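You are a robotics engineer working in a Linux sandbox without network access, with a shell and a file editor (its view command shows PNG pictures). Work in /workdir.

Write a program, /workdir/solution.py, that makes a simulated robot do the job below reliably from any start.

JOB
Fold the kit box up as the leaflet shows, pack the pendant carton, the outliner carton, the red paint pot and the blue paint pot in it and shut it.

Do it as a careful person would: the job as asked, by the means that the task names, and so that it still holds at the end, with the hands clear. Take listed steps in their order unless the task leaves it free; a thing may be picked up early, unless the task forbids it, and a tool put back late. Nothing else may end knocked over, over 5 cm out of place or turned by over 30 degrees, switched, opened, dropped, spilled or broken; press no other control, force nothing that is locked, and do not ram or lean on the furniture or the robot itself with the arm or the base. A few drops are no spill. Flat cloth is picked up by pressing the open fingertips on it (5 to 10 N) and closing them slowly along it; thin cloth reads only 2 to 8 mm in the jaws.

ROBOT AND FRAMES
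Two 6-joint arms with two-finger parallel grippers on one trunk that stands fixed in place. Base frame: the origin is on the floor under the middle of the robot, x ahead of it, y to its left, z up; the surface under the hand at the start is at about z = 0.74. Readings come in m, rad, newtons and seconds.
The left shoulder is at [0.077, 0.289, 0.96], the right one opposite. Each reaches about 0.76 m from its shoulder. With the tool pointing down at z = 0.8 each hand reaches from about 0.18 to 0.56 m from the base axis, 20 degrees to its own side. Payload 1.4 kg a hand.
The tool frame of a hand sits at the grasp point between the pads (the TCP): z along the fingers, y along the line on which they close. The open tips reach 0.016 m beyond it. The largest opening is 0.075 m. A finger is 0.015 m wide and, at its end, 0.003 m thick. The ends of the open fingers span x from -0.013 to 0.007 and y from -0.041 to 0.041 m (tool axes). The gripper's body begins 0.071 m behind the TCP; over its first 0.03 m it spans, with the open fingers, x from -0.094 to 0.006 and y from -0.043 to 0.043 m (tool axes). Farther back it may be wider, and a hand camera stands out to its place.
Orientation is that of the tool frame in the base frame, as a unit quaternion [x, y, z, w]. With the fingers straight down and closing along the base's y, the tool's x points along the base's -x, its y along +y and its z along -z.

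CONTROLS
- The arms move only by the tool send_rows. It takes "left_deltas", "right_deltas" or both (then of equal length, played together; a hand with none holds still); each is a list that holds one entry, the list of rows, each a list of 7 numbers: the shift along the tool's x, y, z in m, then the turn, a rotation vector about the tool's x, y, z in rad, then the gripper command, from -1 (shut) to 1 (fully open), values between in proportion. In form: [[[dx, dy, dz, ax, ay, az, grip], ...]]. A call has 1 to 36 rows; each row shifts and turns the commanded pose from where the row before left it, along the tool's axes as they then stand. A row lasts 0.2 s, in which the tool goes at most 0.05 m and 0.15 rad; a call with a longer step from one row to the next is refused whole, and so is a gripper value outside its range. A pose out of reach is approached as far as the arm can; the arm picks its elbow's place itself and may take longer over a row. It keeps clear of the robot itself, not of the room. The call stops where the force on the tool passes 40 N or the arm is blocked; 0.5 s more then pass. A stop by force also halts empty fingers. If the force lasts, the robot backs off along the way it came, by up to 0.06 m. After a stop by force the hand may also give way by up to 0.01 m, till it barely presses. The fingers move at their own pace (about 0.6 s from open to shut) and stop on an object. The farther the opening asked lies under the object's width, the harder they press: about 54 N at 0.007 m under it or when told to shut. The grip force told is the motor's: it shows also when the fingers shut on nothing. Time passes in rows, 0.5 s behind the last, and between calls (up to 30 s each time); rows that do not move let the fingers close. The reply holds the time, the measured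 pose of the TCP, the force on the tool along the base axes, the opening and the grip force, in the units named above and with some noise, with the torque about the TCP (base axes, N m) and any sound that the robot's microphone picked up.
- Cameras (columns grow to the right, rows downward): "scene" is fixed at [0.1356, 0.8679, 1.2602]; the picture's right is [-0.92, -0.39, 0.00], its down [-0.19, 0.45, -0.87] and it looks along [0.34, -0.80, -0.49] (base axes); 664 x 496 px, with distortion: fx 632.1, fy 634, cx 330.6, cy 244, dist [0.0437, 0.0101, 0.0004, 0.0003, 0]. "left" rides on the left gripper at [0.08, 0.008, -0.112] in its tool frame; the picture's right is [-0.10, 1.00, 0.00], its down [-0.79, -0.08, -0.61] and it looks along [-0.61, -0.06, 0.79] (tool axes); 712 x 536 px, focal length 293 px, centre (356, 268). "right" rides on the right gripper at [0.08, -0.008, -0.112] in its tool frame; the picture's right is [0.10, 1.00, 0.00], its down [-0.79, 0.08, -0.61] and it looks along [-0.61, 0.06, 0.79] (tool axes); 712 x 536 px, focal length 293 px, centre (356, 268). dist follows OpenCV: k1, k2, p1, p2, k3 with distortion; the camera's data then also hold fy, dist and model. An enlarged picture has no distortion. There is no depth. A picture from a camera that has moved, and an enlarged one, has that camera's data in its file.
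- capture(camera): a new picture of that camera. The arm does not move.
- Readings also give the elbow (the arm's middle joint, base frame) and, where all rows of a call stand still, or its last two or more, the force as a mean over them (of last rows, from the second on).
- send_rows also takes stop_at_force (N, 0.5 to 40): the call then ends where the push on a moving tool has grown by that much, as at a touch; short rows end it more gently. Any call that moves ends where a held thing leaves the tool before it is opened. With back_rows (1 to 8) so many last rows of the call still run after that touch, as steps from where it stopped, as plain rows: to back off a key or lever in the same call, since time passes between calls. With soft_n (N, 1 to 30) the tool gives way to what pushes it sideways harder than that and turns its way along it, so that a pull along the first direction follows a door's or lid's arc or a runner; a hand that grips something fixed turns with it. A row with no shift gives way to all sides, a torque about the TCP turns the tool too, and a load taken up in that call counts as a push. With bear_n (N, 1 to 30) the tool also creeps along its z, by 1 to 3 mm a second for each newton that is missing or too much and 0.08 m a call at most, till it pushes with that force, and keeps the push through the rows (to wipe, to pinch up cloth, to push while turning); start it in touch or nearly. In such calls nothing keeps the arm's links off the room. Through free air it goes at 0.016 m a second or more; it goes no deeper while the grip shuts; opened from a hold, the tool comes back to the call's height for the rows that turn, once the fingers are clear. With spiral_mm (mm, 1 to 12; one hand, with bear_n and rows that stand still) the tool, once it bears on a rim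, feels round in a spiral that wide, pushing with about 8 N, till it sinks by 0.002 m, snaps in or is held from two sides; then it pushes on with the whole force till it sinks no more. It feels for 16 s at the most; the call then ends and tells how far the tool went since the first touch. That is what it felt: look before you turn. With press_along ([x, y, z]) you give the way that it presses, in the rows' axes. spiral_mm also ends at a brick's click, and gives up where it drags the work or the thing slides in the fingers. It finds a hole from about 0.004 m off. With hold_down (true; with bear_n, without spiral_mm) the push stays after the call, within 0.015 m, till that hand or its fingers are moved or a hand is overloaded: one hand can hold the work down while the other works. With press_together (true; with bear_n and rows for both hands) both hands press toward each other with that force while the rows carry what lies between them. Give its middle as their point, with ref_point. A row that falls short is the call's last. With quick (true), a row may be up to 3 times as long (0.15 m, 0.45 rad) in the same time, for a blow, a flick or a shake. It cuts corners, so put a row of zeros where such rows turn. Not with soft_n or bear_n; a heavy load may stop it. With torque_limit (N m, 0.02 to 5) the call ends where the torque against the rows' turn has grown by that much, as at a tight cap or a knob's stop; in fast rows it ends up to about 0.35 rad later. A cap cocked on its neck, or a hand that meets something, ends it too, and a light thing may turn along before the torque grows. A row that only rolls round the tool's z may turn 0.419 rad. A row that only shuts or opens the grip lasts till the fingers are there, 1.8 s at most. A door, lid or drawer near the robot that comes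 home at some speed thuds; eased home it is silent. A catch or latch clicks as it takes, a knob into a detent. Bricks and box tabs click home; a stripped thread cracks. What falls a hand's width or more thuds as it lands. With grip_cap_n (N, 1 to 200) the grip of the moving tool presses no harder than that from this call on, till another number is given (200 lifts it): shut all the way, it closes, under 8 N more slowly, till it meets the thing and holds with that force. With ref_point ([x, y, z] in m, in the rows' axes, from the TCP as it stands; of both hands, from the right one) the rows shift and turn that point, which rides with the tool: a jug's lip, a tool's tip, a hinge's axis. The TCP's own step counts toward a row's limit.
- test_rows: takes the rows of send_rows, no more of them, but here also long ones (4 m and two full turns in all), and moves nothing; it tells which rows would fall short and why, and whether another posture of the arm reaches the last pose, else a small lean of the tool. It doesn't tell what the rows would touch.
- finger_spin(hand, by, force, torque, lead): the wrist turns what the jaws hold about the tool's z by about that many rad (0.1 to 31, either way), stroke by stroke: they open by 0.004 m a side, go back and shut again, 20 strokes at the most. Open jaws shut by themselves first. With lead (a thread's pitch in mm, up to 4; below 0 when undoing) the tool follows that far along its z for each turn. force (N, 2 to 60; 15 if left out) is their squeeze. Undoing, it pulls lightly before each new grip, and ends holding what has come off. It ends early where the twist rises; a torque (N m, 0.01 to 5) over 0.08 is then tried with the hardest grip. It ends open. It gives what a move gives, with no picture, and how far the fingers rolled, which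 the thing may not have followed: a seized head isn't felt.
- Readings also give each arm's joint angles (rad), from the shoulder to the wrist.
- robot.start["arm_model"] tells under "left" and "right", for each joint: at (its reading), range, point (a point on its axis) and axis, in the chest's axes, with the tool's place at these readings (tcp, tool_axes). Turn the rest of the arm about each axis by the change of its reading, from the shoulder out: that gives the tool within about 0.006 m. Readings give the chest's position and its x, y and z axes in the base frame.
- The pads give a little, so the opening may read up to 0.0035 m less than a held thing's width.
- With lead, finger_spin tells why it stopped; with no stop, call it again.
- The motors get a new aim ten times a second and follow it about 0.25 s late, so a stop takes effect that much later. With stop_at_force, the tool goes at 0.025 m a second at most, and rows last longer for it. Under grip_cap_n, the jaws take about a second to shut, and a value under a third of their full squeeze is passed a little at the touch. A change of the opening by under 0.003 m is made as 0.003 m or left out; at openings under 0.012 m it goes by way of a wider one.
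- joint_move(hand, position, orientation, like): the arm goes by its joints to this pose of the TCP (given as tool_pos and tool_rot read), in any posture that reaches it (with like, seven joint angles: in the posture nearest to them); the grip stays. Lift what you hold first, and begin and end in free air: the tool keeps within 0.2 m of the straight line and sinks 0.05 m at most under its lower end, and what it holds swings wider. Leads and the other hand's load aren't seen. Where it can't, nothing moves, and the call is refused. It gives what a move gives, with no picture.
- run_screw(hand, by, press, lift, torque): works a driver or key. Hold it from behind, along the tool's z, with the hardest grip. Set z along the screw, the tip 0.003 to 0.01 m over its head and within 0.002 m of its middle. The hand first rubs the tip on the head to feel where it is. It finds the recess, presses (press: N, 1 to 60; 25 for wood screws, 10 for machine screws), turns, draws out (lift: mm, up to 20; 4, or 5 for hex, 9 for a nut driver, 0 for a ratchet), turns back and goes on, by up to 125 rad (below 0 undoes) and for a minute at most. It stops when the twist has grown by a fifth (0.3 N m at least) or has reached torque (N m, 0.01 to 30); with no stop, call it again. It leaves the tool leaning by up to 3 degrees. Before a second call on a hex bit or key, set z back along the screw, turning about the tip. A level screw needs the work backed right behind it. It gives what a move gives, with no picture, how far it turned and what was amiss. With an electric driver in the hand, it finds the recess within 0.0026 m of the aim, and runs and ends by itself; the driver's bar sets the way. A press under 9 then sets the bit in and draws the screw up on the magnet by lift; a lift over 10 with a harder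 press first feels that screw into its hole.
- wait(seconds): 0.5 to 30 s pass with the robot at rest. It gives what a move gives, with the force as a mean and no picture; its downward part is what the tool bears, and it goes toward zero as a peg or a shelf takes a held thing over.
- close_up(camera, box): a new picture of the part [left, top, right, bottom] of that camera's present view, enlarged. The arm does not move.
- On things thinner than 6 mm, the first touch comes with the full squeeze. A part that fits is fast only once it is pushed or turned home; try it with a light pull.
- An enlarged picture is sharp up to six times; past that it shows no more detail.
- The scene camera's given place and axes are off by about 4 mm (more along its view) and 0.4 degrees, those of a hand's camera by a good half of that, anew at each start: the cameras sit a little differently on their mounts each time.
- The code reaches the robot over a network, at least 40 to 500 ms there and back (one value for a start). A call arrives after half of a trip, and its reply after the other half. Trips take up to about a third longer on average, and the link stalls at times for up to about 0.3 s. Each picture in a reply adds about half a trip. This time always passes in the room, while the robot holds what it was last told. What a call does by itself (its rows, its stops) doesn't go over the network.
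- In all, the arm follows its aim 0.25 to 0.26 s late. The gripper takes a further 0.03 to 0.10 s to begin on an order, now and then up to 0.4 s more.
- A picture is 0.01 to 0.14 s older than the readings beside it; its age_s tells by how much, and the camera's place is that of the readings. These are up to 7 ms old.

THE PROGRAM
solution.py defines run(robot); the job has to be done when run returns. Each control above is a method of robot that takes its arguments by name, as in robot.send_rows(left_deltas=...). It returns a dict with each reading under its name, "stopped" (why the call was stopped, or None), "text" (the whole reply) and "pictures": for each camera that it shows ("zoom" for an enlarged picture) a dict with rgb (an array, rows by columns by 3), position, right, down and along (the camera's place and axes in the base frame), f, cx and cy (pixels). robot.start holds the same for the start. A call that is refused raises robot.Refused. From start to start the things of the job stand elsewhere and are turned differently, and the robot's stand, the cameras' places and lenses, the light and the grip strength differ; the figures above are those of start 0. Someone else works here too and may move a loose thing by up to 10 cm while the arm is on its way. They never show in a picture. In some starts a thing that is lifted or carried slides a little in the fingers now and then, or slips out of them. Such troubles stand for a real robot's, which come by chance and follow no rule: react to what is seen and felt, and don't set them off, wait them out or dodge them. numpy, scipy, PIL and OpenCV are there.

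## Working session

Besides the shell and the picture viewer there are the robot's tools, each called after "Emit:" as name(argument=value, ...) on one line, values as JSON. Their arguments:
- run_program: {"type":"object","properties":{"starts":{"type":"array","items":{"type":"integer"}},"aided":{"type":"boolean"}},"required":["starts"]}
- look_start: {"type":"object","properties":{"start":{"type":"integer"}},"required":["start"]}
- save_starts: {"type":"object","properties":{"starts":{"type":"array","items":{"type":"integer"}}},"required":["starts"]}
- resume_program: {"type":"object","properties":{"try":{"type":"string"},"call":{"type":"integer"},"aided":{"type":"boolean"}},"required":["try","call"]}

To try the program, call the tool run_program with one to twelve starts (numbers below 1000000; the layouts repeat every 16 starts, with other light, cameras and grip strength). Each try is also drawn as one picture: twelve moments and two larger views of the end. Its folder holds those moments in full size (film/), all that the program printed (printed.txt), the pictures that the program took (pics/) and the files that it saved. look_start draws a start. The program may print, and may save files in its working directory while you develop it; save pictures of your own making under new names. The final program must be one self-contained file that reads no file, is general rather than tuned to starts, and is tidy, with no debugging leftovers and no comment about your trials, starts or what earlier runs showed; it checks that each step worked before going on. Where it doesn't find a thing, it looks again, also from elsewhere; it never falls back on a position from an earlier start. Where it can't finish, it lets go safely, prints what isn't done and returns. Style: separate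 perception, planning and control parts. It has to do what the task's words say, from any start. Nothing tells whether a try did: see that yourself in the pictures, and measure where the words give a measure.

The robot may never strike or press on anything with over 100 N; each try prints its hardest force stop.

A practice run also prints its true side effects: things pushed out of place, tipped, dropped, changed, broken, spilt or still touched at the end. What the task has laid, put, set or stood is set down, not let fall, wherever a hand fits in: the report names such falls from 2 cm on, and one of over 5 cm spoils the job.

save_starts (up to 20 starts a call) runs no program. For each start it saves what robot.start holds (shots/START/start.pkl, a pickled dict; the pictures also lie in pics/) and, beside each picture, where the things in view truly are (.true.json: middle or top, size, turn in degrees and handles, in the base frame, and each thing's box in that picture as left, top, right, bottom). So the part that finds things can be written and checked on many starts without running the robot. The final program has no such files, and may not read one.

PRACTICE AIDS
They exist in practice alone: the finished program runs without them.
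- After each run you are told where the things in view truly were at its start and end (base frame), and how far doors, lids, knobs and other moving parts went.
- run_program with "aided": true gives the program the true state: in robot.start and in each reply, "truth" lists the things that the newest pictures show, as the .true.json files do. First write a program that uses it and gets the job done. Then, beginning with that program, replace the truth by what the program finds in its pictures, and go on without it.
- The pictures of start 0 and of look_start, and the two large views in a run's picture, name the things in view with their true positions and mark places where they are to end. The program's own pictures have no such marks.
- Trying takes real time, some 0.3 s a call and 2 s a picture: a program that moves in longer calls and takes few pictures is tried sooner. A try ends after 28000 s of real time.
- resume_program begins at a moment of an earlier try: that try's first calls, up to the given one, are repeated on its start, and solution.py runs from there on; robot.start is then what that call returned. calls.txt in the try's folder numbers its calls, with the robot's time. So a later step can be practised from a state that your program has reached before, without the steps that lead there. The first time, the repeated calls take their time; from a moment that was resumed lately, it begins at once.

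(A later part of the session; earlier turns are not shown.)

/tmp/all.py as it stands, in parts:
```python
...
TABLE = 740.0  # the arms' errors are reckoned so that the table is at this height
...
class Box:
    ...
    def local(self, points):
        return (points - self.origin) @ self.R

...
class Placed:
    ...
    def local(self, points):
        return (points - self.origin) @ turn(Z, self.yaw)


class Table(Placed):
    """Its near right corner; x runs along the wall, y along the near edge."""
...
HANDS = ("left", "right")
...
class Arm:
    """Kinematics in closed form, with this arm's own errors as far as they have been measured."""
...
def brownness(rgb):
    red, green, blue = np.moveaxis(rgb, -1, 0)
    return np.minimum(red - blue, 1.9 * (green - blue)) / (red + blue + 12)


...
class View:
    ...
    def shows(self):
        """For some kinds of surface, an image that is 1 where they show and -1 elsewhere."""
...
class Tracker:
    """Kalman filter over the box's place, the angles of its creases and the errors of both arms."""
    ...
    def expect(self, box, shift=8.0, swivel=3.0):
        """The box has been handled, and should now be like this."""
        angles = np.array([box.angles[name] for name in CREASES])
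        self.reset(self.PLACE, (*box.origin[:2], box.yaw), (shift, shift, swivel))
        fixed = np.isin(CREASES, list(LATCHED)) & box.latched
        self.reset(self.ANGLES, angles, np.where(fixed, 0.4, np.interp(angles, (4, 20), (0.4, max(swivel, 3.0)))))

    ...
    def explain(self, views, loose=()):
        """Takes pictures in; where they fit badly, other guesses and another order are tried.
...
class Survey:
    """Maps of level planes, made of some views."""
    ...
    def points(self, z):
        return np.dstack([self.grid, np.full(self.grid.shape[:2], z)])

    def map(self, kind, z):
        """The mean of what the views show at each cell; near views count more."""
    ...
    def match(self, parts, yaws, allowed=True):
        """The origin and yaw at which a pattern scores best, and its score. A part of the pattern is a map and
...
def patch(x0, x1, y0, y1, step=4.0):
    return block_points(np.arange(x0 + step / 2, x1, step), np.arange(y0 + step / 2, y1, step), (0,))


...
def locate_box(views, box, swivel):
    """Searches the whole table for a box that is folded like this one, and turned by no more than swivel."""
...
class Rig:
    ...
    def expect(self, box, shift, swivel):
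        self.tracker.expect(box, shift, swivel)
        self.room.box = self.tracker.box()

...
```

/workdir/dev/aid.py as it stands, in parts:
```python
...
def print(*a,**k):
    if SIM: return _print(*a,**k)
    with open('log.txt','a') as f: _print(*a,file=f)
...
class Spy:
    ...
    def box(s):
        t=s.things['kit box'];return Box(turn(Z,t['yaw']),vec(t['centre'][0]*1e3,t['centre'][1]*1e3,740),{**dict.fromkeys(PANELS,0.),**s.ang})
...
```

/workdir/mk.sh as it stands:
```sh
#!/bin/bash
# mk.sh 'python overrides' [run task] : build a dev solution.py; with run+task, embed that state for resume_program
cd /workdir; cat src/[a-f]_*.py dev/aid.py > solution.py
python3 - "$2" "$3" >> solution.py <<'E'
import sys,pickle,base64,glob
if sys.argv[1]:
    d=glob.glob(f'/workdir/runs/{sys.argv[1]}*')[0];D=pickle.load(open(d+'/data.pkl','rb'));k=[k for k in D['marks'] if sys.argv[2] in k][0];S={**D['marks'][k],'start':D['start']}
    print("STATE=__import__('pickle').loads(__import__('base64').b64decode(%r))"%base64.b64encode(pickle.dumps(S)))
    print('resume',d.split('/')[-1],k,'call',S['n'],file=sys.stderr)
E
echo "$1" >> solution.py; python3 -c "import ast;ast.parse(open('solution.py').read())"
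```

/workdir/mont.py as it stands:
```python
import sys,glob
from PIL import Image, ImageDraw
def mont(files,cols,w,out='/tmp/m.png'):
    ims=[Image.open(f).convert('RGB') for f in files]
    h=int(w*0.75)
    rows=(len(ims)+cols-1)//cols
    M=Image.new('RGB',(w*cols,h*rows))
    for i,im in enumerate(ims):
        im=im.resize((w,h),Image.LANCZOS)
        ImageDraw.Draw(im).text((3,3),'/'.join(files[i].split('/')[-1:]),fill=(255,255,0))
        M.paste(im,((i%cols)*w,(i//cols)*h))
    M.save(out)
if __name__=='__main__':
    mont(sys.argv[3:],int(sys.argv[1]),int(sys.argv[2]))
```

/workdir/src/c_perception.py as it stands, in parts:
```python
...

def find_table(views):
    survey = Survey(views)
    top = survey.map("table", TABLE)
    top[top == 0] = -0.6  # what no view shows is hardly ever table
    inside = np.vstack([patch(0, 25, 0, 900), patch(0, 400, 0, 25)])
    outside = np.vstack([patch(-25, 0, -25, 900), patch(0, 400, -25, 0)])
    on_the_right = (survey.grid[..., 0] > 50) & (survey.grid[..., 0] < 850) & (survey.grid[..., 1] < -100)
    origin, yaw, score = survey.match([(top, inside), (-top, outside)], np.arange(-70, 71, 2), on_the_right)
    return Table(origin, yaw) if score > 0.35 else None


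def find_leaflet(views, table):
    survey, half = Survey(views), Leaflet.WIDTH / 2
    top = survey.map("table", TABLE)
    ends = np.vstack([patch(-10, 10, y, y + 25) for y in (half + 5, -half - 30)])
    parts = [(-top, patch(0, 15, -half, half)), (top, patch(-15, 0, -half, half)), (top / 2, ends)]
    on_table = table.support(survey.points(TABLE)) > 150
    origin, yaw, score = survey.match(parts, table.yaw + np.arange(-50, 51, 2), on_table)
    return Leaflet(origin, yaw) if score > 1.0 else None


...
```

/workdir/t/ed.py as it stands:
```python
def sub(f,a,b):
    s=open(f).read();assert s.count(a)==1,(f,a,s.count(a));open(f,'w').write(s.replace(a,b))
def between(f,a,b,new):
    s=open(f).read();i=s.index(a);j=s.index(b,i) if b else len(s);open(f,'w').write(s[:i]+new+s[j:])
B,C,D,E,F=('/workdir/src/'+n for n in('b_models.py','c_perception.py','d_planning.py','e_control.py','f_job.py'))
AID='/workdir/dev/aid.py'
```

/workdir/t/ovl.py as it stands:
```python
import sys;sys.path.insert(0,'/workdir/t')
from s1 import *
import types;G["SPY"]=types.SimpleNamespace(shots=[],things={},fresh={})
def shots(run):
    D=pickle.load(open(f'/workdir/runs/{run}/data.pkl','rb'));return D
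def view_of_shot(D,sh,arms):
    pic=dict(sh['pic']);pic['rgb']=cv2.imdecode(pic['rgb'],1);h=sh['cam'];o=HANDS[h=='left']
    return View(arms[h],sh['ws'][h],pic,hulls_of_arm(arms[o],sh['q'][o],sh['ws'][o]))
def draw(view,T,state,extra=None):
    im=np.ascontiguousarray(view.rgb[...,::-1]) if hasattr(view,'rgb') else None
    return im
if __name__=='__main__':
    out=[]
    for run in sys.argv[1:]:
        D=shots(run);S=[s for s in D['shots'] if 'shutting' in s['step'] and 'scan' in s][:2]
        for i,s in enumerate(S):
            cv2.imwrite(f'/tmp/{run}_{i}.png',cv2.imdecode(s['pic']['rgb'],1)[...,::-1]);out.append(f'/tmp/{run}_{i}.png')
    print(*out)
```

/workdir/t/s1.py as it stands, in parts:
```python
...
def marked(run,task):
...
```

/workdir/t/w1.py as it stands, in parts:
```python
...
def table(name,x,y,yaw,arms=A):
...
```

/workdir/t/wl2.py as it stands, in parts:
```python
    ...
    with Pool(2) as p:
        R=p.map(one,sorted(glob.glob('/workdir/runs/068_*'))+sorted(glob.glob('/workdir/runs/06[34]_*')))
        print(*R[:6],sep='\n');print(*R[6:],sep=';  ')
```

View /tmp/m.png

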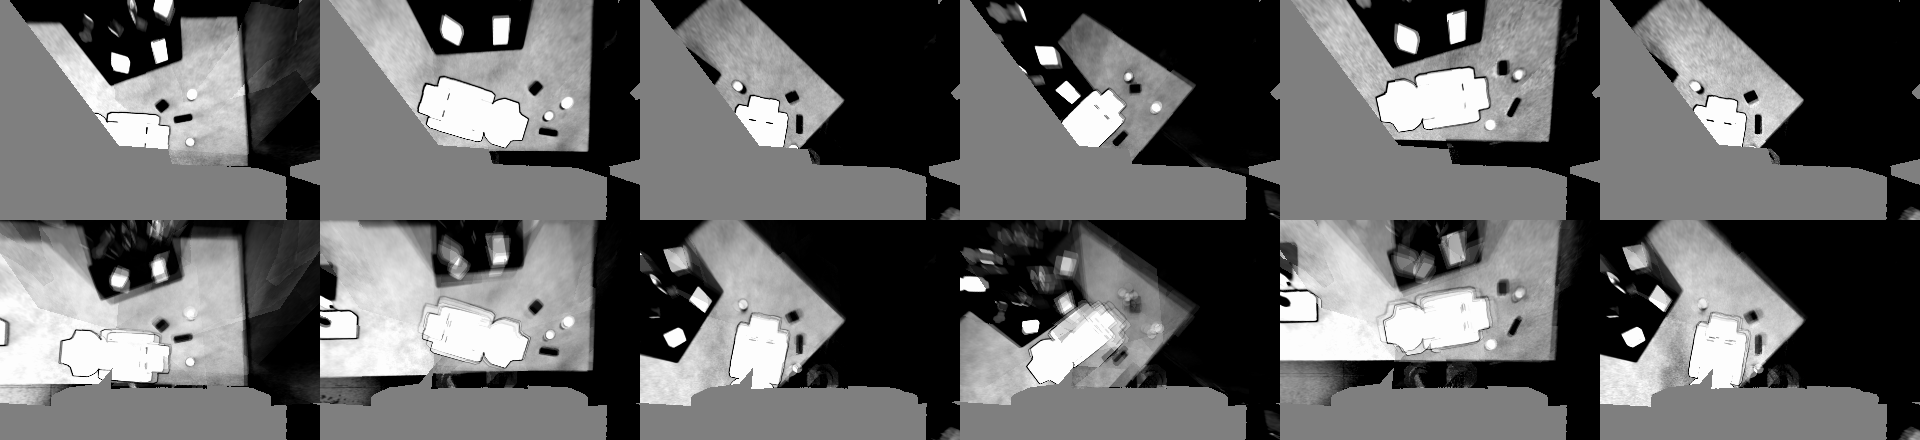

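```bash
cd /workdir && cat > t/wl3.py <<'EOF'
from ovl import *
import glob,os
def ft(views,off):
    survey = Survey(views)
    top = survey.map("table", TABLE)
    top = np.clip(2*top+off,-1,1)*(top!=0)
    parts=[(top/2,patch(0,25,0,700)),(-top/2,patch(-25,0,-25,700)),(top/2,patch(0,400,0,25)),(-top/2,patch(0,400,-25,0))]
    on_the_right = (survey.grid[..., 0] > 50) & (survey.grid[..., 0] < 850) & (survey.grid[..., 1] < -100)
    return survey.match(parts, np.arange(-70, 71, 2), on_the_right),top
def one(d):
    run=os.path.basename(d);D=shots(run);arms={h:Arm(h,D['start']) for h in HANDS};T=Tracker(arms);out=[];ims=[]
    S=list(D['marks'].values())[0];_,room,_=marked(run,S['task'])
    for sel in ([slice(3),slice(3,11),slice(11)] if run[:3]=='068' else [slice(8)]):
        for dim in (0,0.02,-0.02):
            views=[view_of_shot(D,s,arms) for s in D['shots'][sel]]
            for v in views:
                brown=brownness(cv2.GaussianBlur(v.rgb,(0,0),1.5))+dim;v.shows['table']=np.clip((np.maximum(-brown,brown-0.11)-0.04)/0.04,-1,1)*v.free
            (o,y,s),top=ft(views,1);out.append('%d,%d,%d %.1f'%(*room.table.local(o)[:2],y-room.table.yaw,s))
    return run[-2:]+': '+' | '.join(out)
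if __name__=='__main__':
    with Pool(2) as p:
        R=p.map(one,sorted(glob.glob('/workdir/runs/068_*'))+sorted(glob.glob('/workdir/runs/06[34]_*')))
        print(*R[:6],sep='\n');print(*R[6:],sep=';  ')
EOF
cd t && python3 wl3.py
```

```text
20: -15,-20,2 1.0 | 110,-20,4 0.9 | -15,-25,2 0.8 | -20,5,-2 1.3 | -20,10,-2 1.1 | -15,0,0 1.1 | -25,0,-2 1.1 | -20,5,-2 1.0 | -20,-10,0 0.8
24: -5,35,-2 1.6 | 0,40,-2 1.3 | -5,35,-2 1.6 | 15,0,2 1.6 | 5,10,0 1.2 | 5,5,0 1.4 | 5,10,0 1.5 | 5,15,0 1.1 | 0,10,0 1.5
26: 10,10,2 1.4 | 6,14,2 1.1 | 6,7,2 1.3 | 7,0,2 1.2 | 10,10,2 1.1 | 3,-3,2 1.1 | 6,7,2 1.3 | 10,10,2 1.1 | 3,3,2 1.1
27: 17,17,10 1.2 | 20,21,10 0.8 | 21,7,12 1.0 | 9,60,6 0.7 | -14,236,-38 0.5 | -24,377,-92 0.8 | -8,56,4 0.8 | -39,420,-84 0.5 | -11,45,4 0.7
29: -10,20,-2 1.6 | -5,25,-2 1.2 | -10,20,-2 1.5 | 15,-15,2 1.4 | 20,-15,2 1.1 | 5,-15,0 1.3 | 5,-5,0 1.4 | 5,0,0 1.1 | 0,-10,0 1.3
42: 14,7,2 1.4 | 17,10,2 1.2 | 10,3,2 1.3 | 7,0,2 1.2 | 10,3,2 1.1 | 7,-6,2 1.0 | 10,3,2 1.2 | 14,7,2 1.1 | 7,0,2 1.1
10: 10,3,2 1.3 | 10,10,2 1.0 | 7,0,2 1.0;  16: -20,15,-2 1.2 | -20,20,-2 1.1 | 0,20,-4 1.1;  18: 20,-15,2 1.6 | 20,-15,2 1.4 | 15,-15,2 1.4;  19: 5,-5,0 1.6 | 5,0,0 1.4 | 0,-5,0 1.4;  20: -25,10,-2 1.3 | -20,10,-2 1.1 | -15,5,0 1.1;  21: -25,15,-2 1.5 | -10,10,0 1.5 | -15,5,0 1.3;  22: 15,-10,2 1.5 | 20,-5,2 1.2 | 15,-10,2 1.3;  23: 20,-15,0 1.3 | 20,-10,0 1.0 | 15,-10,-2 1.1;  24: 15,0,2 1.5 | 5,10,0 1.3 | 5,5,0 1.4;  25: -10,0,0 1.5 | -10,0,0 1.3 | -10,0,0 1.3;  26: 10,3,2 1.3 | 14,7,2 1.1 | 7,0,2 1.1;  27: -8,63,4 0.7 | -21,229,-38 0.5 | -27,374,-92 0.8;  28: -20,15,-2 1.5 | -20,15,-2 1.3 | -20,15,-2 1.3;  29: 5,-10,0 1.4 | 5,-5,0 1.1 | 5,-15,0 1.3;  30: 5,-10,2 1.5 | 5,-5,2 1.0 | 5,-10,2 1.4;  31: 0,-20,0 1.2 | 0,-15,0 0.8 | -5,-25,0 1.1;  32: -20,15,-2 1.3 | -20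,15,-2 1.1 | -20,10,-2 1.1;  33: -15,-5,-2 1.7 | -15,-5,-2 1.4 | -20,-5,-2 1.4;  34: 5,0,0 1.5 | 5,0,0 0.9 | 5,-5,0 1.5;  35: 0,0,0 1.6 | 5,5,0 1.5 | 0,0,0 1.3;  36: -20,15,-2 1.3 | -20,15,-2 0.9 | -15,5,0 1.2;  37: -10,15,0 1.5 | -10,15,0 1.3 | -15,10,0 1.3;  38: 0,-5,0 1.6 | 5,0,0 1.5 | 0,-5,0 1.3;  40: 5,5,0 1.5 | 5,10,0 1.5 | 5,5,0 1.3
```

```bash
cd /workdir && sed -n 40,112p src/c_perception.py && ls runs/068_start27/pics | head -20 && grep -n "class Table" -A32 src/b_models.py
```

```text
        mask = self.canvas(shrink)
        for points in hulls:
            if self.local(points)[:, 2].max() > 20:
                cv2.fillConvexPoly(mask, cv2.convexHull(np.int32(self.project(points) / shrink)), 1)
        return mask


def look_up(image, pixels, outside=0.0):
    """The image's values at pixels (an array of rows of them)."""
    if not pixels.size:
        return np.zeros(pixels.shape[:-1] + image.shape[2:])
    return cv2.remap(image, np.float32(pixels), None, cv2.INTER_LINEAR, borderValue=(outside,) * 3)


def brownness(rgb):
    red, green, blue = np.moveaxis(rgb, -1, 0)
    return np.minimum(red - blue, 1.9 * (green - blue)) / (red + blue + 12)


def free_pixels(camera, hulls):
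    return np.float32(1 - cv2.dilate(camera.cover(hulls), np.ones((17, 17), np.uint8)))


def hulls_of_arm(arm, q, opening):
    p, R = arm.true_pose(q)
    cube = block_points(*[(-0.9, 0.9)] * 3)
    return ([p + hull @ R.T for hull in hand_hulls(opening)]
            + [middle + radius * cube for middle, radius in zip(*arm.spheres(q, opening)) if radius > 11])


class View:
    """A picture of a hand's camera, and what its colours tell."""

    def __init__(self, arm, opening, picture, obstacles=()):
        R = camera_axes(picture) @ arm.lens_turn.T
        self.arm, self.opening, self.q = arm, opening, arm.joints(np.array(picture["position"]) * 1e3 - R @ arm.lens, R)
        p, R = arm.true_pose(self.q)
        own = [p + hull @ R.T for hull in hand_hulls(opening)]
        beam = block_points(np.linspace(-100, BEAM_FRONT - 8, 4), np.linspace(-430, 430, 12), (775, BEAM_TOP))
        self.free = free_pixels(self.camera(), [*own, beam, *obstacles])
        body = picture["rgb"][-110:-10, 290:420].mean((0, 1))  # the hand's body has no colour
        self.rgb = cv2.GaussianBlur(np.float32(picture["rgb"] * (body.mean() / body)), (0, 0), 0.7)
        self.light = np.log(self.rgb.min(-1) + 8)
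        self.light -= np.median(self.light[self.free > 0])

    @cached_property
    def shows(self):
        """For some kinds of surface, an image that is 1 where they show and -1 elsewhere."""
        red, green, blue = np.moveaxis(self.rgb, -1, 0)
        brown = brownness(cv2.GaussianBlur(self.rgb, (0, 0), 1.5))
        kinds = {"card": (brown - 0.15) / 0.07,
                 "table": (np.maximum(-brown, brown - 0.11) - 0.04) / 0.04,
                 "red": ((red - np.maximum(green, blue)) / (red + 10) - 0.38) / 0.1,
                 "blue": ((blue - red) / (blue + 10) - 0.46) / 0.12,
                 "green": ((green - np.maximum(red, blue)) / (green + 30) - 0.18) / 0.2}
        return {kind: np.clip(image, -1, 1) * self.free for kind, image in kinds.items()} | {"light": self.light}

    @cached_property
    def flutes(self):
        red = self.rgb[..., 0]
        filled = cv2.morphologyEx(red, cv2.MORPH_CLOSE, np.ones((13, 13), np.uint8))
        return cv2.GaussianBlur(np.maximum((filled - red) / (filled + 10) - 0.12, 0), (0, 0), 1.2) * self.free

    @cached_property
    def near_flutes(self):
        return cv2.dilate(cv2.GaussianBlur(self.flutes, (0, 0), 1.5), np.ones((5, 5), np.uint8))

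    @cached_property
    def coarse_card(self):
        return cv2.resize(self.shows["card"], None, fx=1 / COARSE, fy=1 / COARSE, interpolation=cv2.INTER_AREA)

    def camera(self, errors=None):
        return Camera(*self.arm.camera_pose(self.q, errors), self.arm.focal, self.arm.centre)
000_left.json
000_left.png
000_right.json
000_right.png
000_scene.json
000_scene.png
004_right.json
004_right.png
006_right.json
006_right.png
009_right.json
009_right.png
014_left.json
014_left.png
016_left.json
016_left.png
019_left.json
019_left.png
021_left.json
021_left.png
166:class Table(Placed):
167-    """Its near right corner; x runs along the wall, y along the near edge."""
168-
169-    def support(self, points):
170-        """How far points are from the edges; negative beyond them."""
171-        return self.local(points)[..., :2].min(-1)
172-
173-    def wall_distance(self, points):
174-        return self.local(points)[..., 1]
175-
176-
177-class Leaflet(Placed):
178-    """The middle of its bottom edge; it leans back toward its x."""
179-    WIDTH, DEPTH, HEIGHT = 420.0, 180.0, 265.0
180-
181-    def distance(self, points):
182-        x, y, z = np.moveaxis(self.local(points), -1, 0)
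183-        before = (self.DEPTH * z - self.HEIGHT * x) / np.hypot(self.DEPTH, self.HEIGHT)
184-        beside = np.maximum(np.abs(y) - self.WIDTH / 2 - 15, 0)
185-        return np.hypot(np.maximum(np.maximum(before, z - self.HEIGHT), 0), beside)
186-
187-
188-@dataclass
189-class Item(Placed):
190-    """A thing to pack: a carton with a white label, or a pot with a coloured lid."""
191-    name: str = ""
192-    size: tuple = ()
193-    colour: str = None  # of the lid, or of the stripe beside the label
194-    label: float = 0.0  # its width; a pot has none
195-
196-    def rim(self, z=10.0):
197-        """Points round it."""
198-        around = turn(Z, np.arange(0, 360, 7.5)) @ X
```

```bash
cd /workdir && python3 mont.py 3 560 runs/068_start27/pics/004_right.png runs/068_start27/pics/006_right.png runs/068_start27/pics/009_right.png runs/068_start27/pics/014_left.png runs/068_start27/pics/016_left.png runs/068_start27/pics/000_scene.png
```

```text
(no output)
```

View /tmp/m.png

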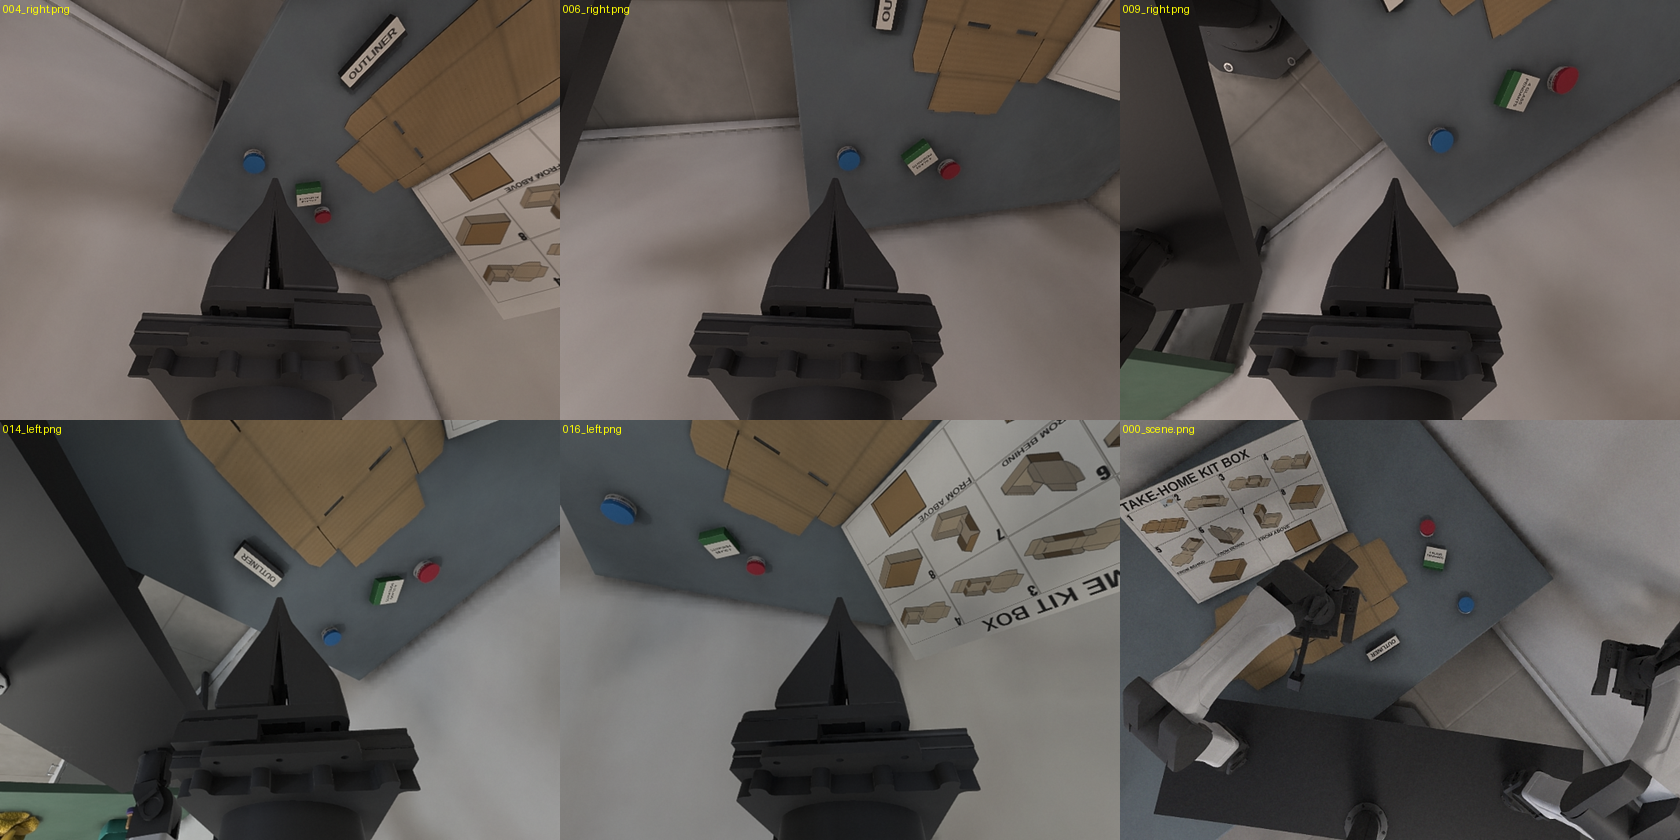

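```bash
cd /workdir && cat > t/wl4.py <<'EOF'
from ovl import *
import glob,os
def one(d):
    run=os.path.basename(d);D=shots(run);arms={h:Arm(h,D['start']) for h in HANDS};T=Tracker(arms);out=[]
    S=list(D['marks'].values())[0];_,room,_=marked(run,S['task'])
    for sel in [slice(4),slice(4,8)]:
        views=[view_of_shot(D,s,arms) for s in D['shots'][sel]]
        for v in views: v.shows['b']=brownness(cv2.GaussianBlur(v.rgb,(0,0),1.5))
        s=Survey(views);m=s.map('b',TABLE);L=room.table.local(s.points(TABLE));x,y=L[...,0],L[...,1];ok=m!=0
        f=lambda a:'%d'%(100*np.median(m[a&ok])) if (a&ok).any() else '-'
        out.append(' '.join([f((x>30)&(x<400)&(y>30)&(y<120)),f((x>30)&(x<400)&(y<-30)&(y>-100)),f((x<-30)&(x>-80)&(y>0)&(y<700))]))
    return run[-2:]+': '+' | '.join(out)
if __name__=='__main__':
    with Pool(2) as p:
        R=p.map(one,sorted(glob.glob('/workdir/runs/06[34]_*')))
        print(*R,sep=';  ')
EOF
cd t && python3 wl4.py
```

```text
10: -4 1 3 | -5 0 0;  16: -4 1 1 | -6 2 0;  18: -6 - - | -5 0 2;  19: -4 0 3 | -5 1 1;  20: -4 0 5 | -5 0 2;  21: -6 -5 1 | -6 0 0;  22: -3 -1 2 | -5 0 1;  23: -4 0 3 | -5 0 1;  24: -2 - 3 | -5 1 2;  25: -4 -5 2 | -5 0 0;  26: -5 0 2 | -5 0 1;  27: 0 1 4 | -2 2 2;  28: -5 0 2 | -5 1 0;  29: -4 -4 3 | -4 1 2;  30: -4 -5 3 | -4 0 1;  31: -4 0 5 | -4 0 1;  32: -4 0 3 | -5 0 0;  33: -1 0 3 | -5 0 1;  34: -5 - 0 | -4 1 3;  35: -4 0 3 | -6 1 0;  36: -4 0 3 | -4 2 3;  37: -6 -5 0 | -5 1 0;  38: -6 0 0 | -6 1 0;  40: -1 - 2 | -6 0 1
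```

```bash
cd /workdir && cat > t/e72.py <<'EOF'
from ed import *
sub(C,'''"table": (np.maximum(-brown, brown - 0.11) - 0.04) / 0.04,''','''"table": np.maximum(-0.015 - brown, brown - 0.15) / 0.035,''')
between(C,"def find_table(views):","def find_leaflet(views, table):",'''def find_table(views):
    survey = Survey(views)
    top = survey.map("table", TABLE) / 2
    near_edge = [(top, patch(0, 25, 0, 700)), (-top, patch(-25, 0, -25, 700))]
    along_wall = [(top, patch(0, 400, 0, 25)), (-top, patch(0, 400, -25, 0))]
    on_the_right = (survey.grid[..., 0] > 50) & (survey.grid[..., 0] < 850) & (survey.grid[..., 1] < -100)
    origin, yaw, score = survey.match(near_edge + along_wall, np.arange(-70, 71, 2), on_the_right)
    return Table(origin, yaw) if score > 0.35 else None


''')
EOF
cd t && grep -n "def between" -A8 ed.py && python3 e72.py && cd .. && grep -n "def find_table" -A14 src/c_perception.py && ./mk.sh '' && cat > t/wl3.py <<'EOF'
from ovl import *
import glob,os
SC=[]
m0=Survey.match
def m(*a,**k): r=m0(*a,**k);SC.append(r[2]);return r
Survey.match=m
def one(d):
    run=os.path.basename(d);D=shots(run);arms={h:Arm(h,D['start']) for h in HANDS};T=Tracker(arms);out=[]
    S=list(D['marks'].values())[0];_,room,_=marked(run,S['task'])
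    for sel in ([slice(3),slice(3,11)] if run[:3]=='068' else [slice(8)]):
        for dim in (0,0.015,-0.015):
            views=[view_of_shot(D,s,arms) for s in D['shots'][sel]]
            for v in views:
                brown=brownness(cv2.GaussianBlur(v.rgb,(0,0),1.5))+dim;v.shows['table']=np.clip(np.maximum(-0.015 - brown, brown - 0.15) / 0.035,-1,1)*v.free
            t=find_table(views);e=t and (*room.table.local(t.origin)[:2],t.yaw-room.table.yaw);s=SC[-1]
            txt='%.1f'%s+('' if t and np.abs(e[:2]).max()<41 and abs(e[2])<5 else ' T'+str(e and [int(x) for x in e]))
            if len(views)>3:
                l=find_leaflet(views,t or room.table);e=l and (*room.leaflet.local(l.origin)[:2],l.yaw-room.leaflet.yaw)
                txt+='/%.1f'%SC[-1]+('' if l and np.abs(e[:2]).max()<31 and abs(e[2])<7 else ' L'+str(e and [int(x) for x in e]))
            out.append(txt)
    return run[-2:]+': '+' '.join(out)
if __name__=='__main__':
    with Pool(2) as p:
        R=p.map(one,sorted(glob.glob('/workdir/runs/068_*'))+sorted(glob.glob('/workdir/runs/06[34]_*')))
        print(*R[:6],sep='\n');print(*R[6:],sep=';  ')
EOF
cd t && python3 wl3.py
```

```text
3:def between(f,a,b,new):
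4-    s=open(f).read();i=s.index(a);j=s.index(b,i) if b else len(s);open(f,'w').write(s[:i]+new+s[j:])
5-B,C,D,E,F=('/workdir/src/'+n for n in('b_models.py','c_perception.py','d_planning.py','e_control.py','f_job.py'))
6-AID='/workdir/dev/aid.py'
507:def find_table(views):
508-    survey = Survey(views)
509-    top = survey.map("table", TABLE) / 2
510-    near_edge = [(top, patch(0, 25, 0, 700)), (-top, patch(-25, 0, -25, 700))]
511-    along_wall = [(top, patch(0, 400, 0, 25)), (-top, patch(0, 400, -25, 0))]
512-    on_the_right = (survey.grid[..., 0] > 50) & (survey.grid[..., 0] < 850) & (survey.grid[..., 1] < -100)
513-    origin, yaw, score = survey.match(near_edge + along_wall, np.arange(-70, 71, 2), on_the_right)
514-    return Table(origin, yaw) if score > 0.35 else None
515-
516-
517-def find_leaflet(views, table):
518-    survey, half = Survey(views), Leaflet.WIDTH / 2
519-    top = survey.map("table", TABLE)
520-    ends = np.vstack([patch(-10, 10, y, y + 25) for y in (half + 5, -half - 30)])
521-    parts = [(-top, patch(0, 15, -half, half)), (top, patch(-15, 0, -half, half)), (top / 2, ends)]
20: 0.9 0.8 T[105, -20, 4] 0.8 1.1/1.2 1.0/1.0 L[-37, 13, -8] 1.0/1.2
24: 1.5 1.3 1.4 1.4/1.0 L[-33, 18, 2] 1.2/0.9 LNone 1.3/1.0 LNone
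26: 1.3 1.1 1.1 1.1/1.8 1.0/1.8 0.9/1.6
27: 1.0 T[17, 17, 10] 0.8 T[10, 24, 8] 0.9 T[17, 17, 10] 0.6 T[-17, 392, -94]/0.8 LNone 0.5 T[-13, 395, -94]/0.5 LNone 0.6 T[-20, 381, -92]/1.0 LNone
29: 1.4 1.3 1.3 1.3/1.1 1.1/1.0 1.1/1.1
42: 1.3 1.2 1.1 1.0/1.8 1.0/1.9 0.9/1.6
10: 1.0/2.0 1.0/1.7 0.9/1.8;  16: 1.0/0.8 LNone 1.1/0.8 LNone 0.9/0.8 LNone;  18: 1.4/1.2 1.3/1.3 1.2/1.0;  19: 1.5/1.3 1.3/1.1 1.2/1.2;  20: 1.1/1.2 1.0/1.0 LNone 1.0/1.2;  21: 1.4/0.9 LNone 1.4/1.0 LNone 1.1/0.9 LNone;  22: 1.3/1.4 1.2/1.3 1.2/1.3;  23: 1.1/1.1 L[-43, 9, -2] 0.9/1.0 L[-44, 14, -2] 1.0/1.0 L[-43, 9, -2];  24: 1.4/1.0 LNone 1.2/0.9 LNone 1.3/0.9 LNone;  25: 1.4/1.0 1.3/1.0 1.2/1.0 LNone;  26: 1.1/1.9 1.0/1.8 0.9/1.6;  27: 0.6 T[-20, 388, -94]/0.8 LNone 0.5 T[-17, 392, -94]/0.5 LNone 0.6 T[-20, 388, -94]/1.0 L[-131, -526, -72];  28: 1.4/1.4 1.3/1.3 1.2/1.2;  29: 1.3/1.2 1.1/1.1 1.1/1.2;  30: 1.3/1.1 1.1/1.0 LNone 1.3/1.0;  31: 1.0/1.2 0.9/1.2 1.0/1.0;  32: 1.1/0.9 LNone 1.0/0.8 LNone 1.0/0.8 LNone;  33: 1.5/0.9 LNone 1.4/1.0 LNone 1.3/0.8 LNone;  34: 1.3/1.2 1.1/1.1 1.4/1.2;  35: 1.4/1.1 L[23, 53, -6] 1.4/1.1 L[18, 48, -6] 1.2/1.0;  36: 1.1/1.3 0.9/1.1 1.1/1.3;  37: 1.3/0.9 LNone 1.2/0.9 LNone 1.2/0.9 LNone;  38: 1.4/1.6 1.4/1.7 1.1/1.4;  40: 1.3/1.0 L[-37, 24, 2] 1.3/1.0 LNone 1.1/0.9 LNone
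```

```bash
cd /workdir && cat t/sv.py && cat t/ovl.py | head -30 && grep -n "def confirm" -A28 src/e_control.py && cat t/s1.py | head -20
```

```text
from s1 import *
import types
for run in ('063_start26','063_start27','063_start20','064_start28'):
    arms,room,D=marked(run,'side');room=replace(room,box=None,items={})
    print(run)
    for h in HANDS:
        a=arms[h];side=-a.mirror[1]
        out=[]
        for p,yaw,lx,ly in Rig.SURVEY:
            P=np.linspace(p,Rig.LOOKOUT,6)*(1,side,1);R=np.array([tool_turn(side*yaw,lx,side*ly)]*6)
            q=a.true_joints(P,R);out.append(' '.join('%.0f'%c for c in room.clearance(*a.spheres(q,0),working=False))+' >%d'%(ease(a,room,P,R,0*X,0,working=False,room_for=60.)>.8).argmax())
        print(h,*out,sep=' | ')
        p=Rig.PARKING*(1,side,1);R=np.array([DOWN]*len(p));q=a.true_joints(p-R@TIP,R);print('   park',np.round(room.clearance(*a.spheres(q,0),working=False)),np.round(a.margin(q),2))
    a=arms['right']
    for yaw in(-10,-50,-85):
        q=a.true_joints(Rig.LOOKOUT*(1,-1,1),tool_turn(yaw,-8));o=np.column_stack(arms['left'].spheres(arms['left'].start_joints,75))
        print('   look',yaw,'%.2f %.0f %.0f'%(a.margin(q),room.clearance(*a.spheres(q,0),working=False),room.clearance(*a.spheres(q,0),working=False,others=o)))
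for s in range(16):
    st=pickle.load(open(f'/workdir/shots/{s}/start.pkl','rb'));print(np.round(np.array(st['left_tool_pos'])*1e3),np.round(np.array(st['right_tool_pos'])*1e3),end=';' if s%4<3 else '\n')
import sys;sys.path.insert(0,'/workdir/t')
from s1 import *
import types;G["SPY"]=types.SimpleNamespace(shots=[],things={},fresh={})
def shots(run):
    D=pickle.load(open(f'/workdir/runs/{run}/data.pkl','rb'));return D
def view_of_shot(D,sh,arms):
    pic=dict(sh['pic']);pic['rgb']=cv2.imdecode(pic['rgb'],1);h=sh['cam'];o=HANDS[h=='left']
    return View(arms[h],sh['ws'][h],pic,hulls_of_arm(arms[o],sh['q'][o],sh['ws'][o]))
def draw(view,T,state,extra=None):
    im=np.ascontiguousarray(view.rgb[...,::-1]) if hasattr(view,'rgb') else None
    return im
if __name__=='__main__':
    out=[]
    for run in sys.argv[1:]:
        D=shots(run);S=[s for s in D['shots'] if 'shutting' in s['step'] and 'scan' in s][:2]
        for i,s in enumerate(S):
            cv2.imwrite(f'/tmp/{run}_{i}.png',cv2.imdecode(s['pic']['rgb'],1)[...,::-1]);out.append(f'/tmp/{run}_{i}.png')
    print(*out)
286:    def confirm(self, views, loose=(), enough=Tracker.ENOUGH, sure=Tracker.SURE):
287-        """Whether the views show the box as it is thought to be, but for creases that may have any angle."""
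288-        shares = self.tracker.explain(views, loose)
289-        self.room.box = self.tracker.box()
290-        return shares[-1] >= sure and shares[0] >= enough
291-
292-    def expect(self, box, shift, swivel):
293-        self.tracker.expect(box, shift, swivel)
294-        self.room.box = self.tracker.box()
295-
296-    def find_wall(self, lean):
297-        """The wall may be near on the right, so the right hand looks for it before it leaves the middle."""
298-        hand, views = self.hands["right"], []
299-        self.park(self.other(hand))
300-        for yaw in (-10, -45, -80):
301-            self.travel(hand, Goal(self.LOOKOUT * (1, -1, 1), tool_turn(yaw, lean), 0 * X, 0.0))
302-            views.append(self.view(hand))
303-        self.room.table = find_table(views)
304-        if self.room.table is None:
305-            raise Trouble("the table's corner is not to be seen")
306-
307-    def survey(self):
308-        """Views that cover the table, each time from other places."""
309-        views, shift = [], next(self.survey_shifts)
310-        for hand in self.hands.values():
311-            side = -hand.arm.mirror[1]
312-            self.park(self.other(hand))
313-            for p, yaw, lean_x, lean_y in self.SURVEY:
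314-                places = np.linspace(p + shift, self.LOOKOUT, 6) * (1, side, 1)
import sys;sys.path.insert(0,'/workdir')
from sim import *
from multiprocessing import Pool
G=load();globals().update({k:v for k,v in G.items() if k[0]!='_' and k not in('load','run')})
st=pickle.load(open('/workdir/shots/9/start.pkl','rb'));A={h:Arm(h,st) for h in HANDS}
def box(x,y,yaw,ang): return Box(turn(Z,yaw),vec(x,y,740)).folded(ang)
def f(c):
    name,x,y,yaw=c
    return plan_ear(A,Room(box(x,y,yaw,{'side+':78,'side-':78,'inner':46})),name).score
def desc(R):
    z=-R[:,2];L=exp_rot(np.cross(Z,z)/max(np.linalg.norm(np.cross(Z,z)),1e-9)*np.arccos(np.clip(z[2],-1,1)));Y0=L.T@R@DOWN.T
    return '(%.0f %.0f,%.0f)'%(np.degrees(np.arctan2(Y0[1,0],Y0[0,0])),*np.degrees(np.arcsin(z[:2])))
if __name__=='__main__':
  for x in (360,400):
    for name in('front ear-','front ear+','back ear-','back ear+'):
        t=time.time();B=box(x,37,0,{'side+':78,'side-':78,'inner':46});p=plan_ear(A,Room(B),name)
        print(x,name,p.hand,'%.2f'%p.score,'%.1fs'%(time.time()-t),*[desc(g.R) for g in p.path],'hold',B.local(p.holder.p),desc(p.holder.R))
def why(arm,room,path,ignore=(),others=None):
    out=[]
    for g in path:
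```

```bash
cd /workdir && cat > t/wl3.py <<'EOF'
from ovl import *
import glob,os
SC=[]
m0=Survey.match
def m(*a,**k): r=m0(*a,**k);SC.append(r[2]);return r
Survey.match=m
def one(d):
    run=os.path.basename(d);D=shots(run);arms={h:Arm(h,D['start']) for h in HANDS};T=Tracker(arms);out=[]
    S=list(D['marks'].values())[0];_,room,_=marked(run,S['task'])
    views=[view_of_shot(D,s,arms) for s in D['shots'][slice(3,11) if run[:3]=='068' else slice(8)]]
    T.expect(locate_box(views,T.box(),180),15,4);T.explain(views,())
    for dim in (None,0,0.015,-0.015):
        for v in views:
            brown=brownness(cv2.GaussianBlur(v.rgb,(0,0),1.5))+(dim or 0)
            v.shows['table']=np.clip((np.maximum(-brown, brown - 0.11) - 0.04) / 0.04 if dim is None else np.maximum(-0.015 - brown, brown - 0.15) / 0.035,-1,1)*v.free
        t=find_table(views);e=t and (*room.table.local(t.origin)[:2],t.yaw-room.table.yaw);s=SC[-1]
        txt='%.1f'%s+('' if t and np.abs(e[:2]).max()<21 and abs(e[2])<3 else ' T'+str(e and [int(x) for x in e]))
        l=find_leaflet(views,t or room.table);e=l and (*room.leaflet.local(l.origin)[:2],l.yaw-room.leaflet.yaw)
        txt+='/%.1f'%SC[-1]+('' if l and np.abs(e[:2]).max()<21 and abs(e[2])<5 else ' L'+str(e and [int(x) for x in e]))
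        out.append(txt)
    return run[-2:]+': '+' '.join(out)
if __name__=='__main__':
    with Pool(2) as p:
        R=p.map(one,sorted(glob.glob('/workdir/runs/068_*'))+sorted(glob.glob('/workdir/runs/06[34]_*')))
        print(*R,sep=';  ')
EOF
cd t && time python3 wl3.py | grep -v "^  "
```

```text
20: 1.0/1.6 1.2/1.9 1.1/1.8 1.1/1.8;  24: 1.1/1.4 1.6/1.9 1.4/1.7 1.4/1.7;  26: 1.0/1.5 1.3/1.9 1.2/1.9 1.1/1.6;  27: 0.7/1.5 1.1/1.9 L[2, -31, 2] 0.9/1.7 L[2, -31, 2] 1.2/1.8 L[5, -27, 2];  29: 1.1/1.3 1.5/2.0 1.3/1.7 1.4/2.0;  42: 1.1/1.6 1.3/2.0 1.3/2.0 1.1/1.7;  10: 1.0/1.3 1.2/2.0 1.1/1.8 1.1/1.9;  16: 1.2/1.5 1.4/1.8 1.4/1.8 1.2/1.6;  18: 1.1/1.7 1.4/1.6 1.4/1.8 1.2/1.4;  19: 1.1/1.3 1.5/1.9 1.3/1.7 1.3/1.7;  20: 0.9/1.6 1.2/1.9 1.1/1.8 1.1/1.8;  21: 1.2/1.7 1.4/2.0 1.4/2.0 1.1/1.7;  22: 1.0/1.5 1.4/1.8 1.2/1.7 1.3/1.6;  23: 0.9/1.4 1.4/1.8 1.2/1.8 1.3/1.6;  24: 1.1/1.4 1.6/1.9 1.4/1.8 1.4/1.7;  25: 1.2/1.4 1.4/1.6 1.4/1.7 1.2/1.4;  26: 1.0/1.5 1.3/1.9 1.2/1.9 1.1/1.6;  27: 0.7/1.4 1.1/1.9 L[2, -31, 2] 0.9/1.7 L[2, -31, 2] 1.3/1.8 L[5, -27, 2];  28: 1.1/1.4 1.4/1.9 1.3/1.7 1.2/1.6;  29: 1.1/1.3 1.5/1.9 1.3/1.6 1.3/2.0;  30: 1.0/1.5 1.3/1.8 1.1/1.8 1.3/1.7;  31: 1.0/1.5 1.4/1.5 1.3/1.6 1.3/1.3;  32: 1.0/1.4 1.4/1.6 1.3/1.7 1.3/1.5;  33: 1.1/1.4 1.4/1.8 1.3/1.8 1.3/1.6;  34: 0.9/1.4 1.4/1.8 1.1/1.7 1.4/1.6;  35: 1.2/1.4 1.5/1.8 1.5/1.8 1.2/1.6;  36: 0.9/1.5 1.2/2.0 1.1/1.8 1.2/1.9;  37: 1.1/1.7 1.4/2.0 1.3/1.9 1.2/1.8;  38: 1.2/1.7 1.4/1.8 1.5/2.0 1.2/1.5;  40: 1.3/1.5 1.5/1.8 1.5/1.8 1.2/1.6
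real	2m32.380s
user	4m46.646s
sys	0m1.237s
```

```bash
cd /workdir && ./fin.sh && mkdir -p bak/069 && cp -r src solution.py dev bak/069/ && wc -l solution.py
```

```text
2910 lines; longest 120 over 130: 0 over 120: 0
2909 solution.py
```

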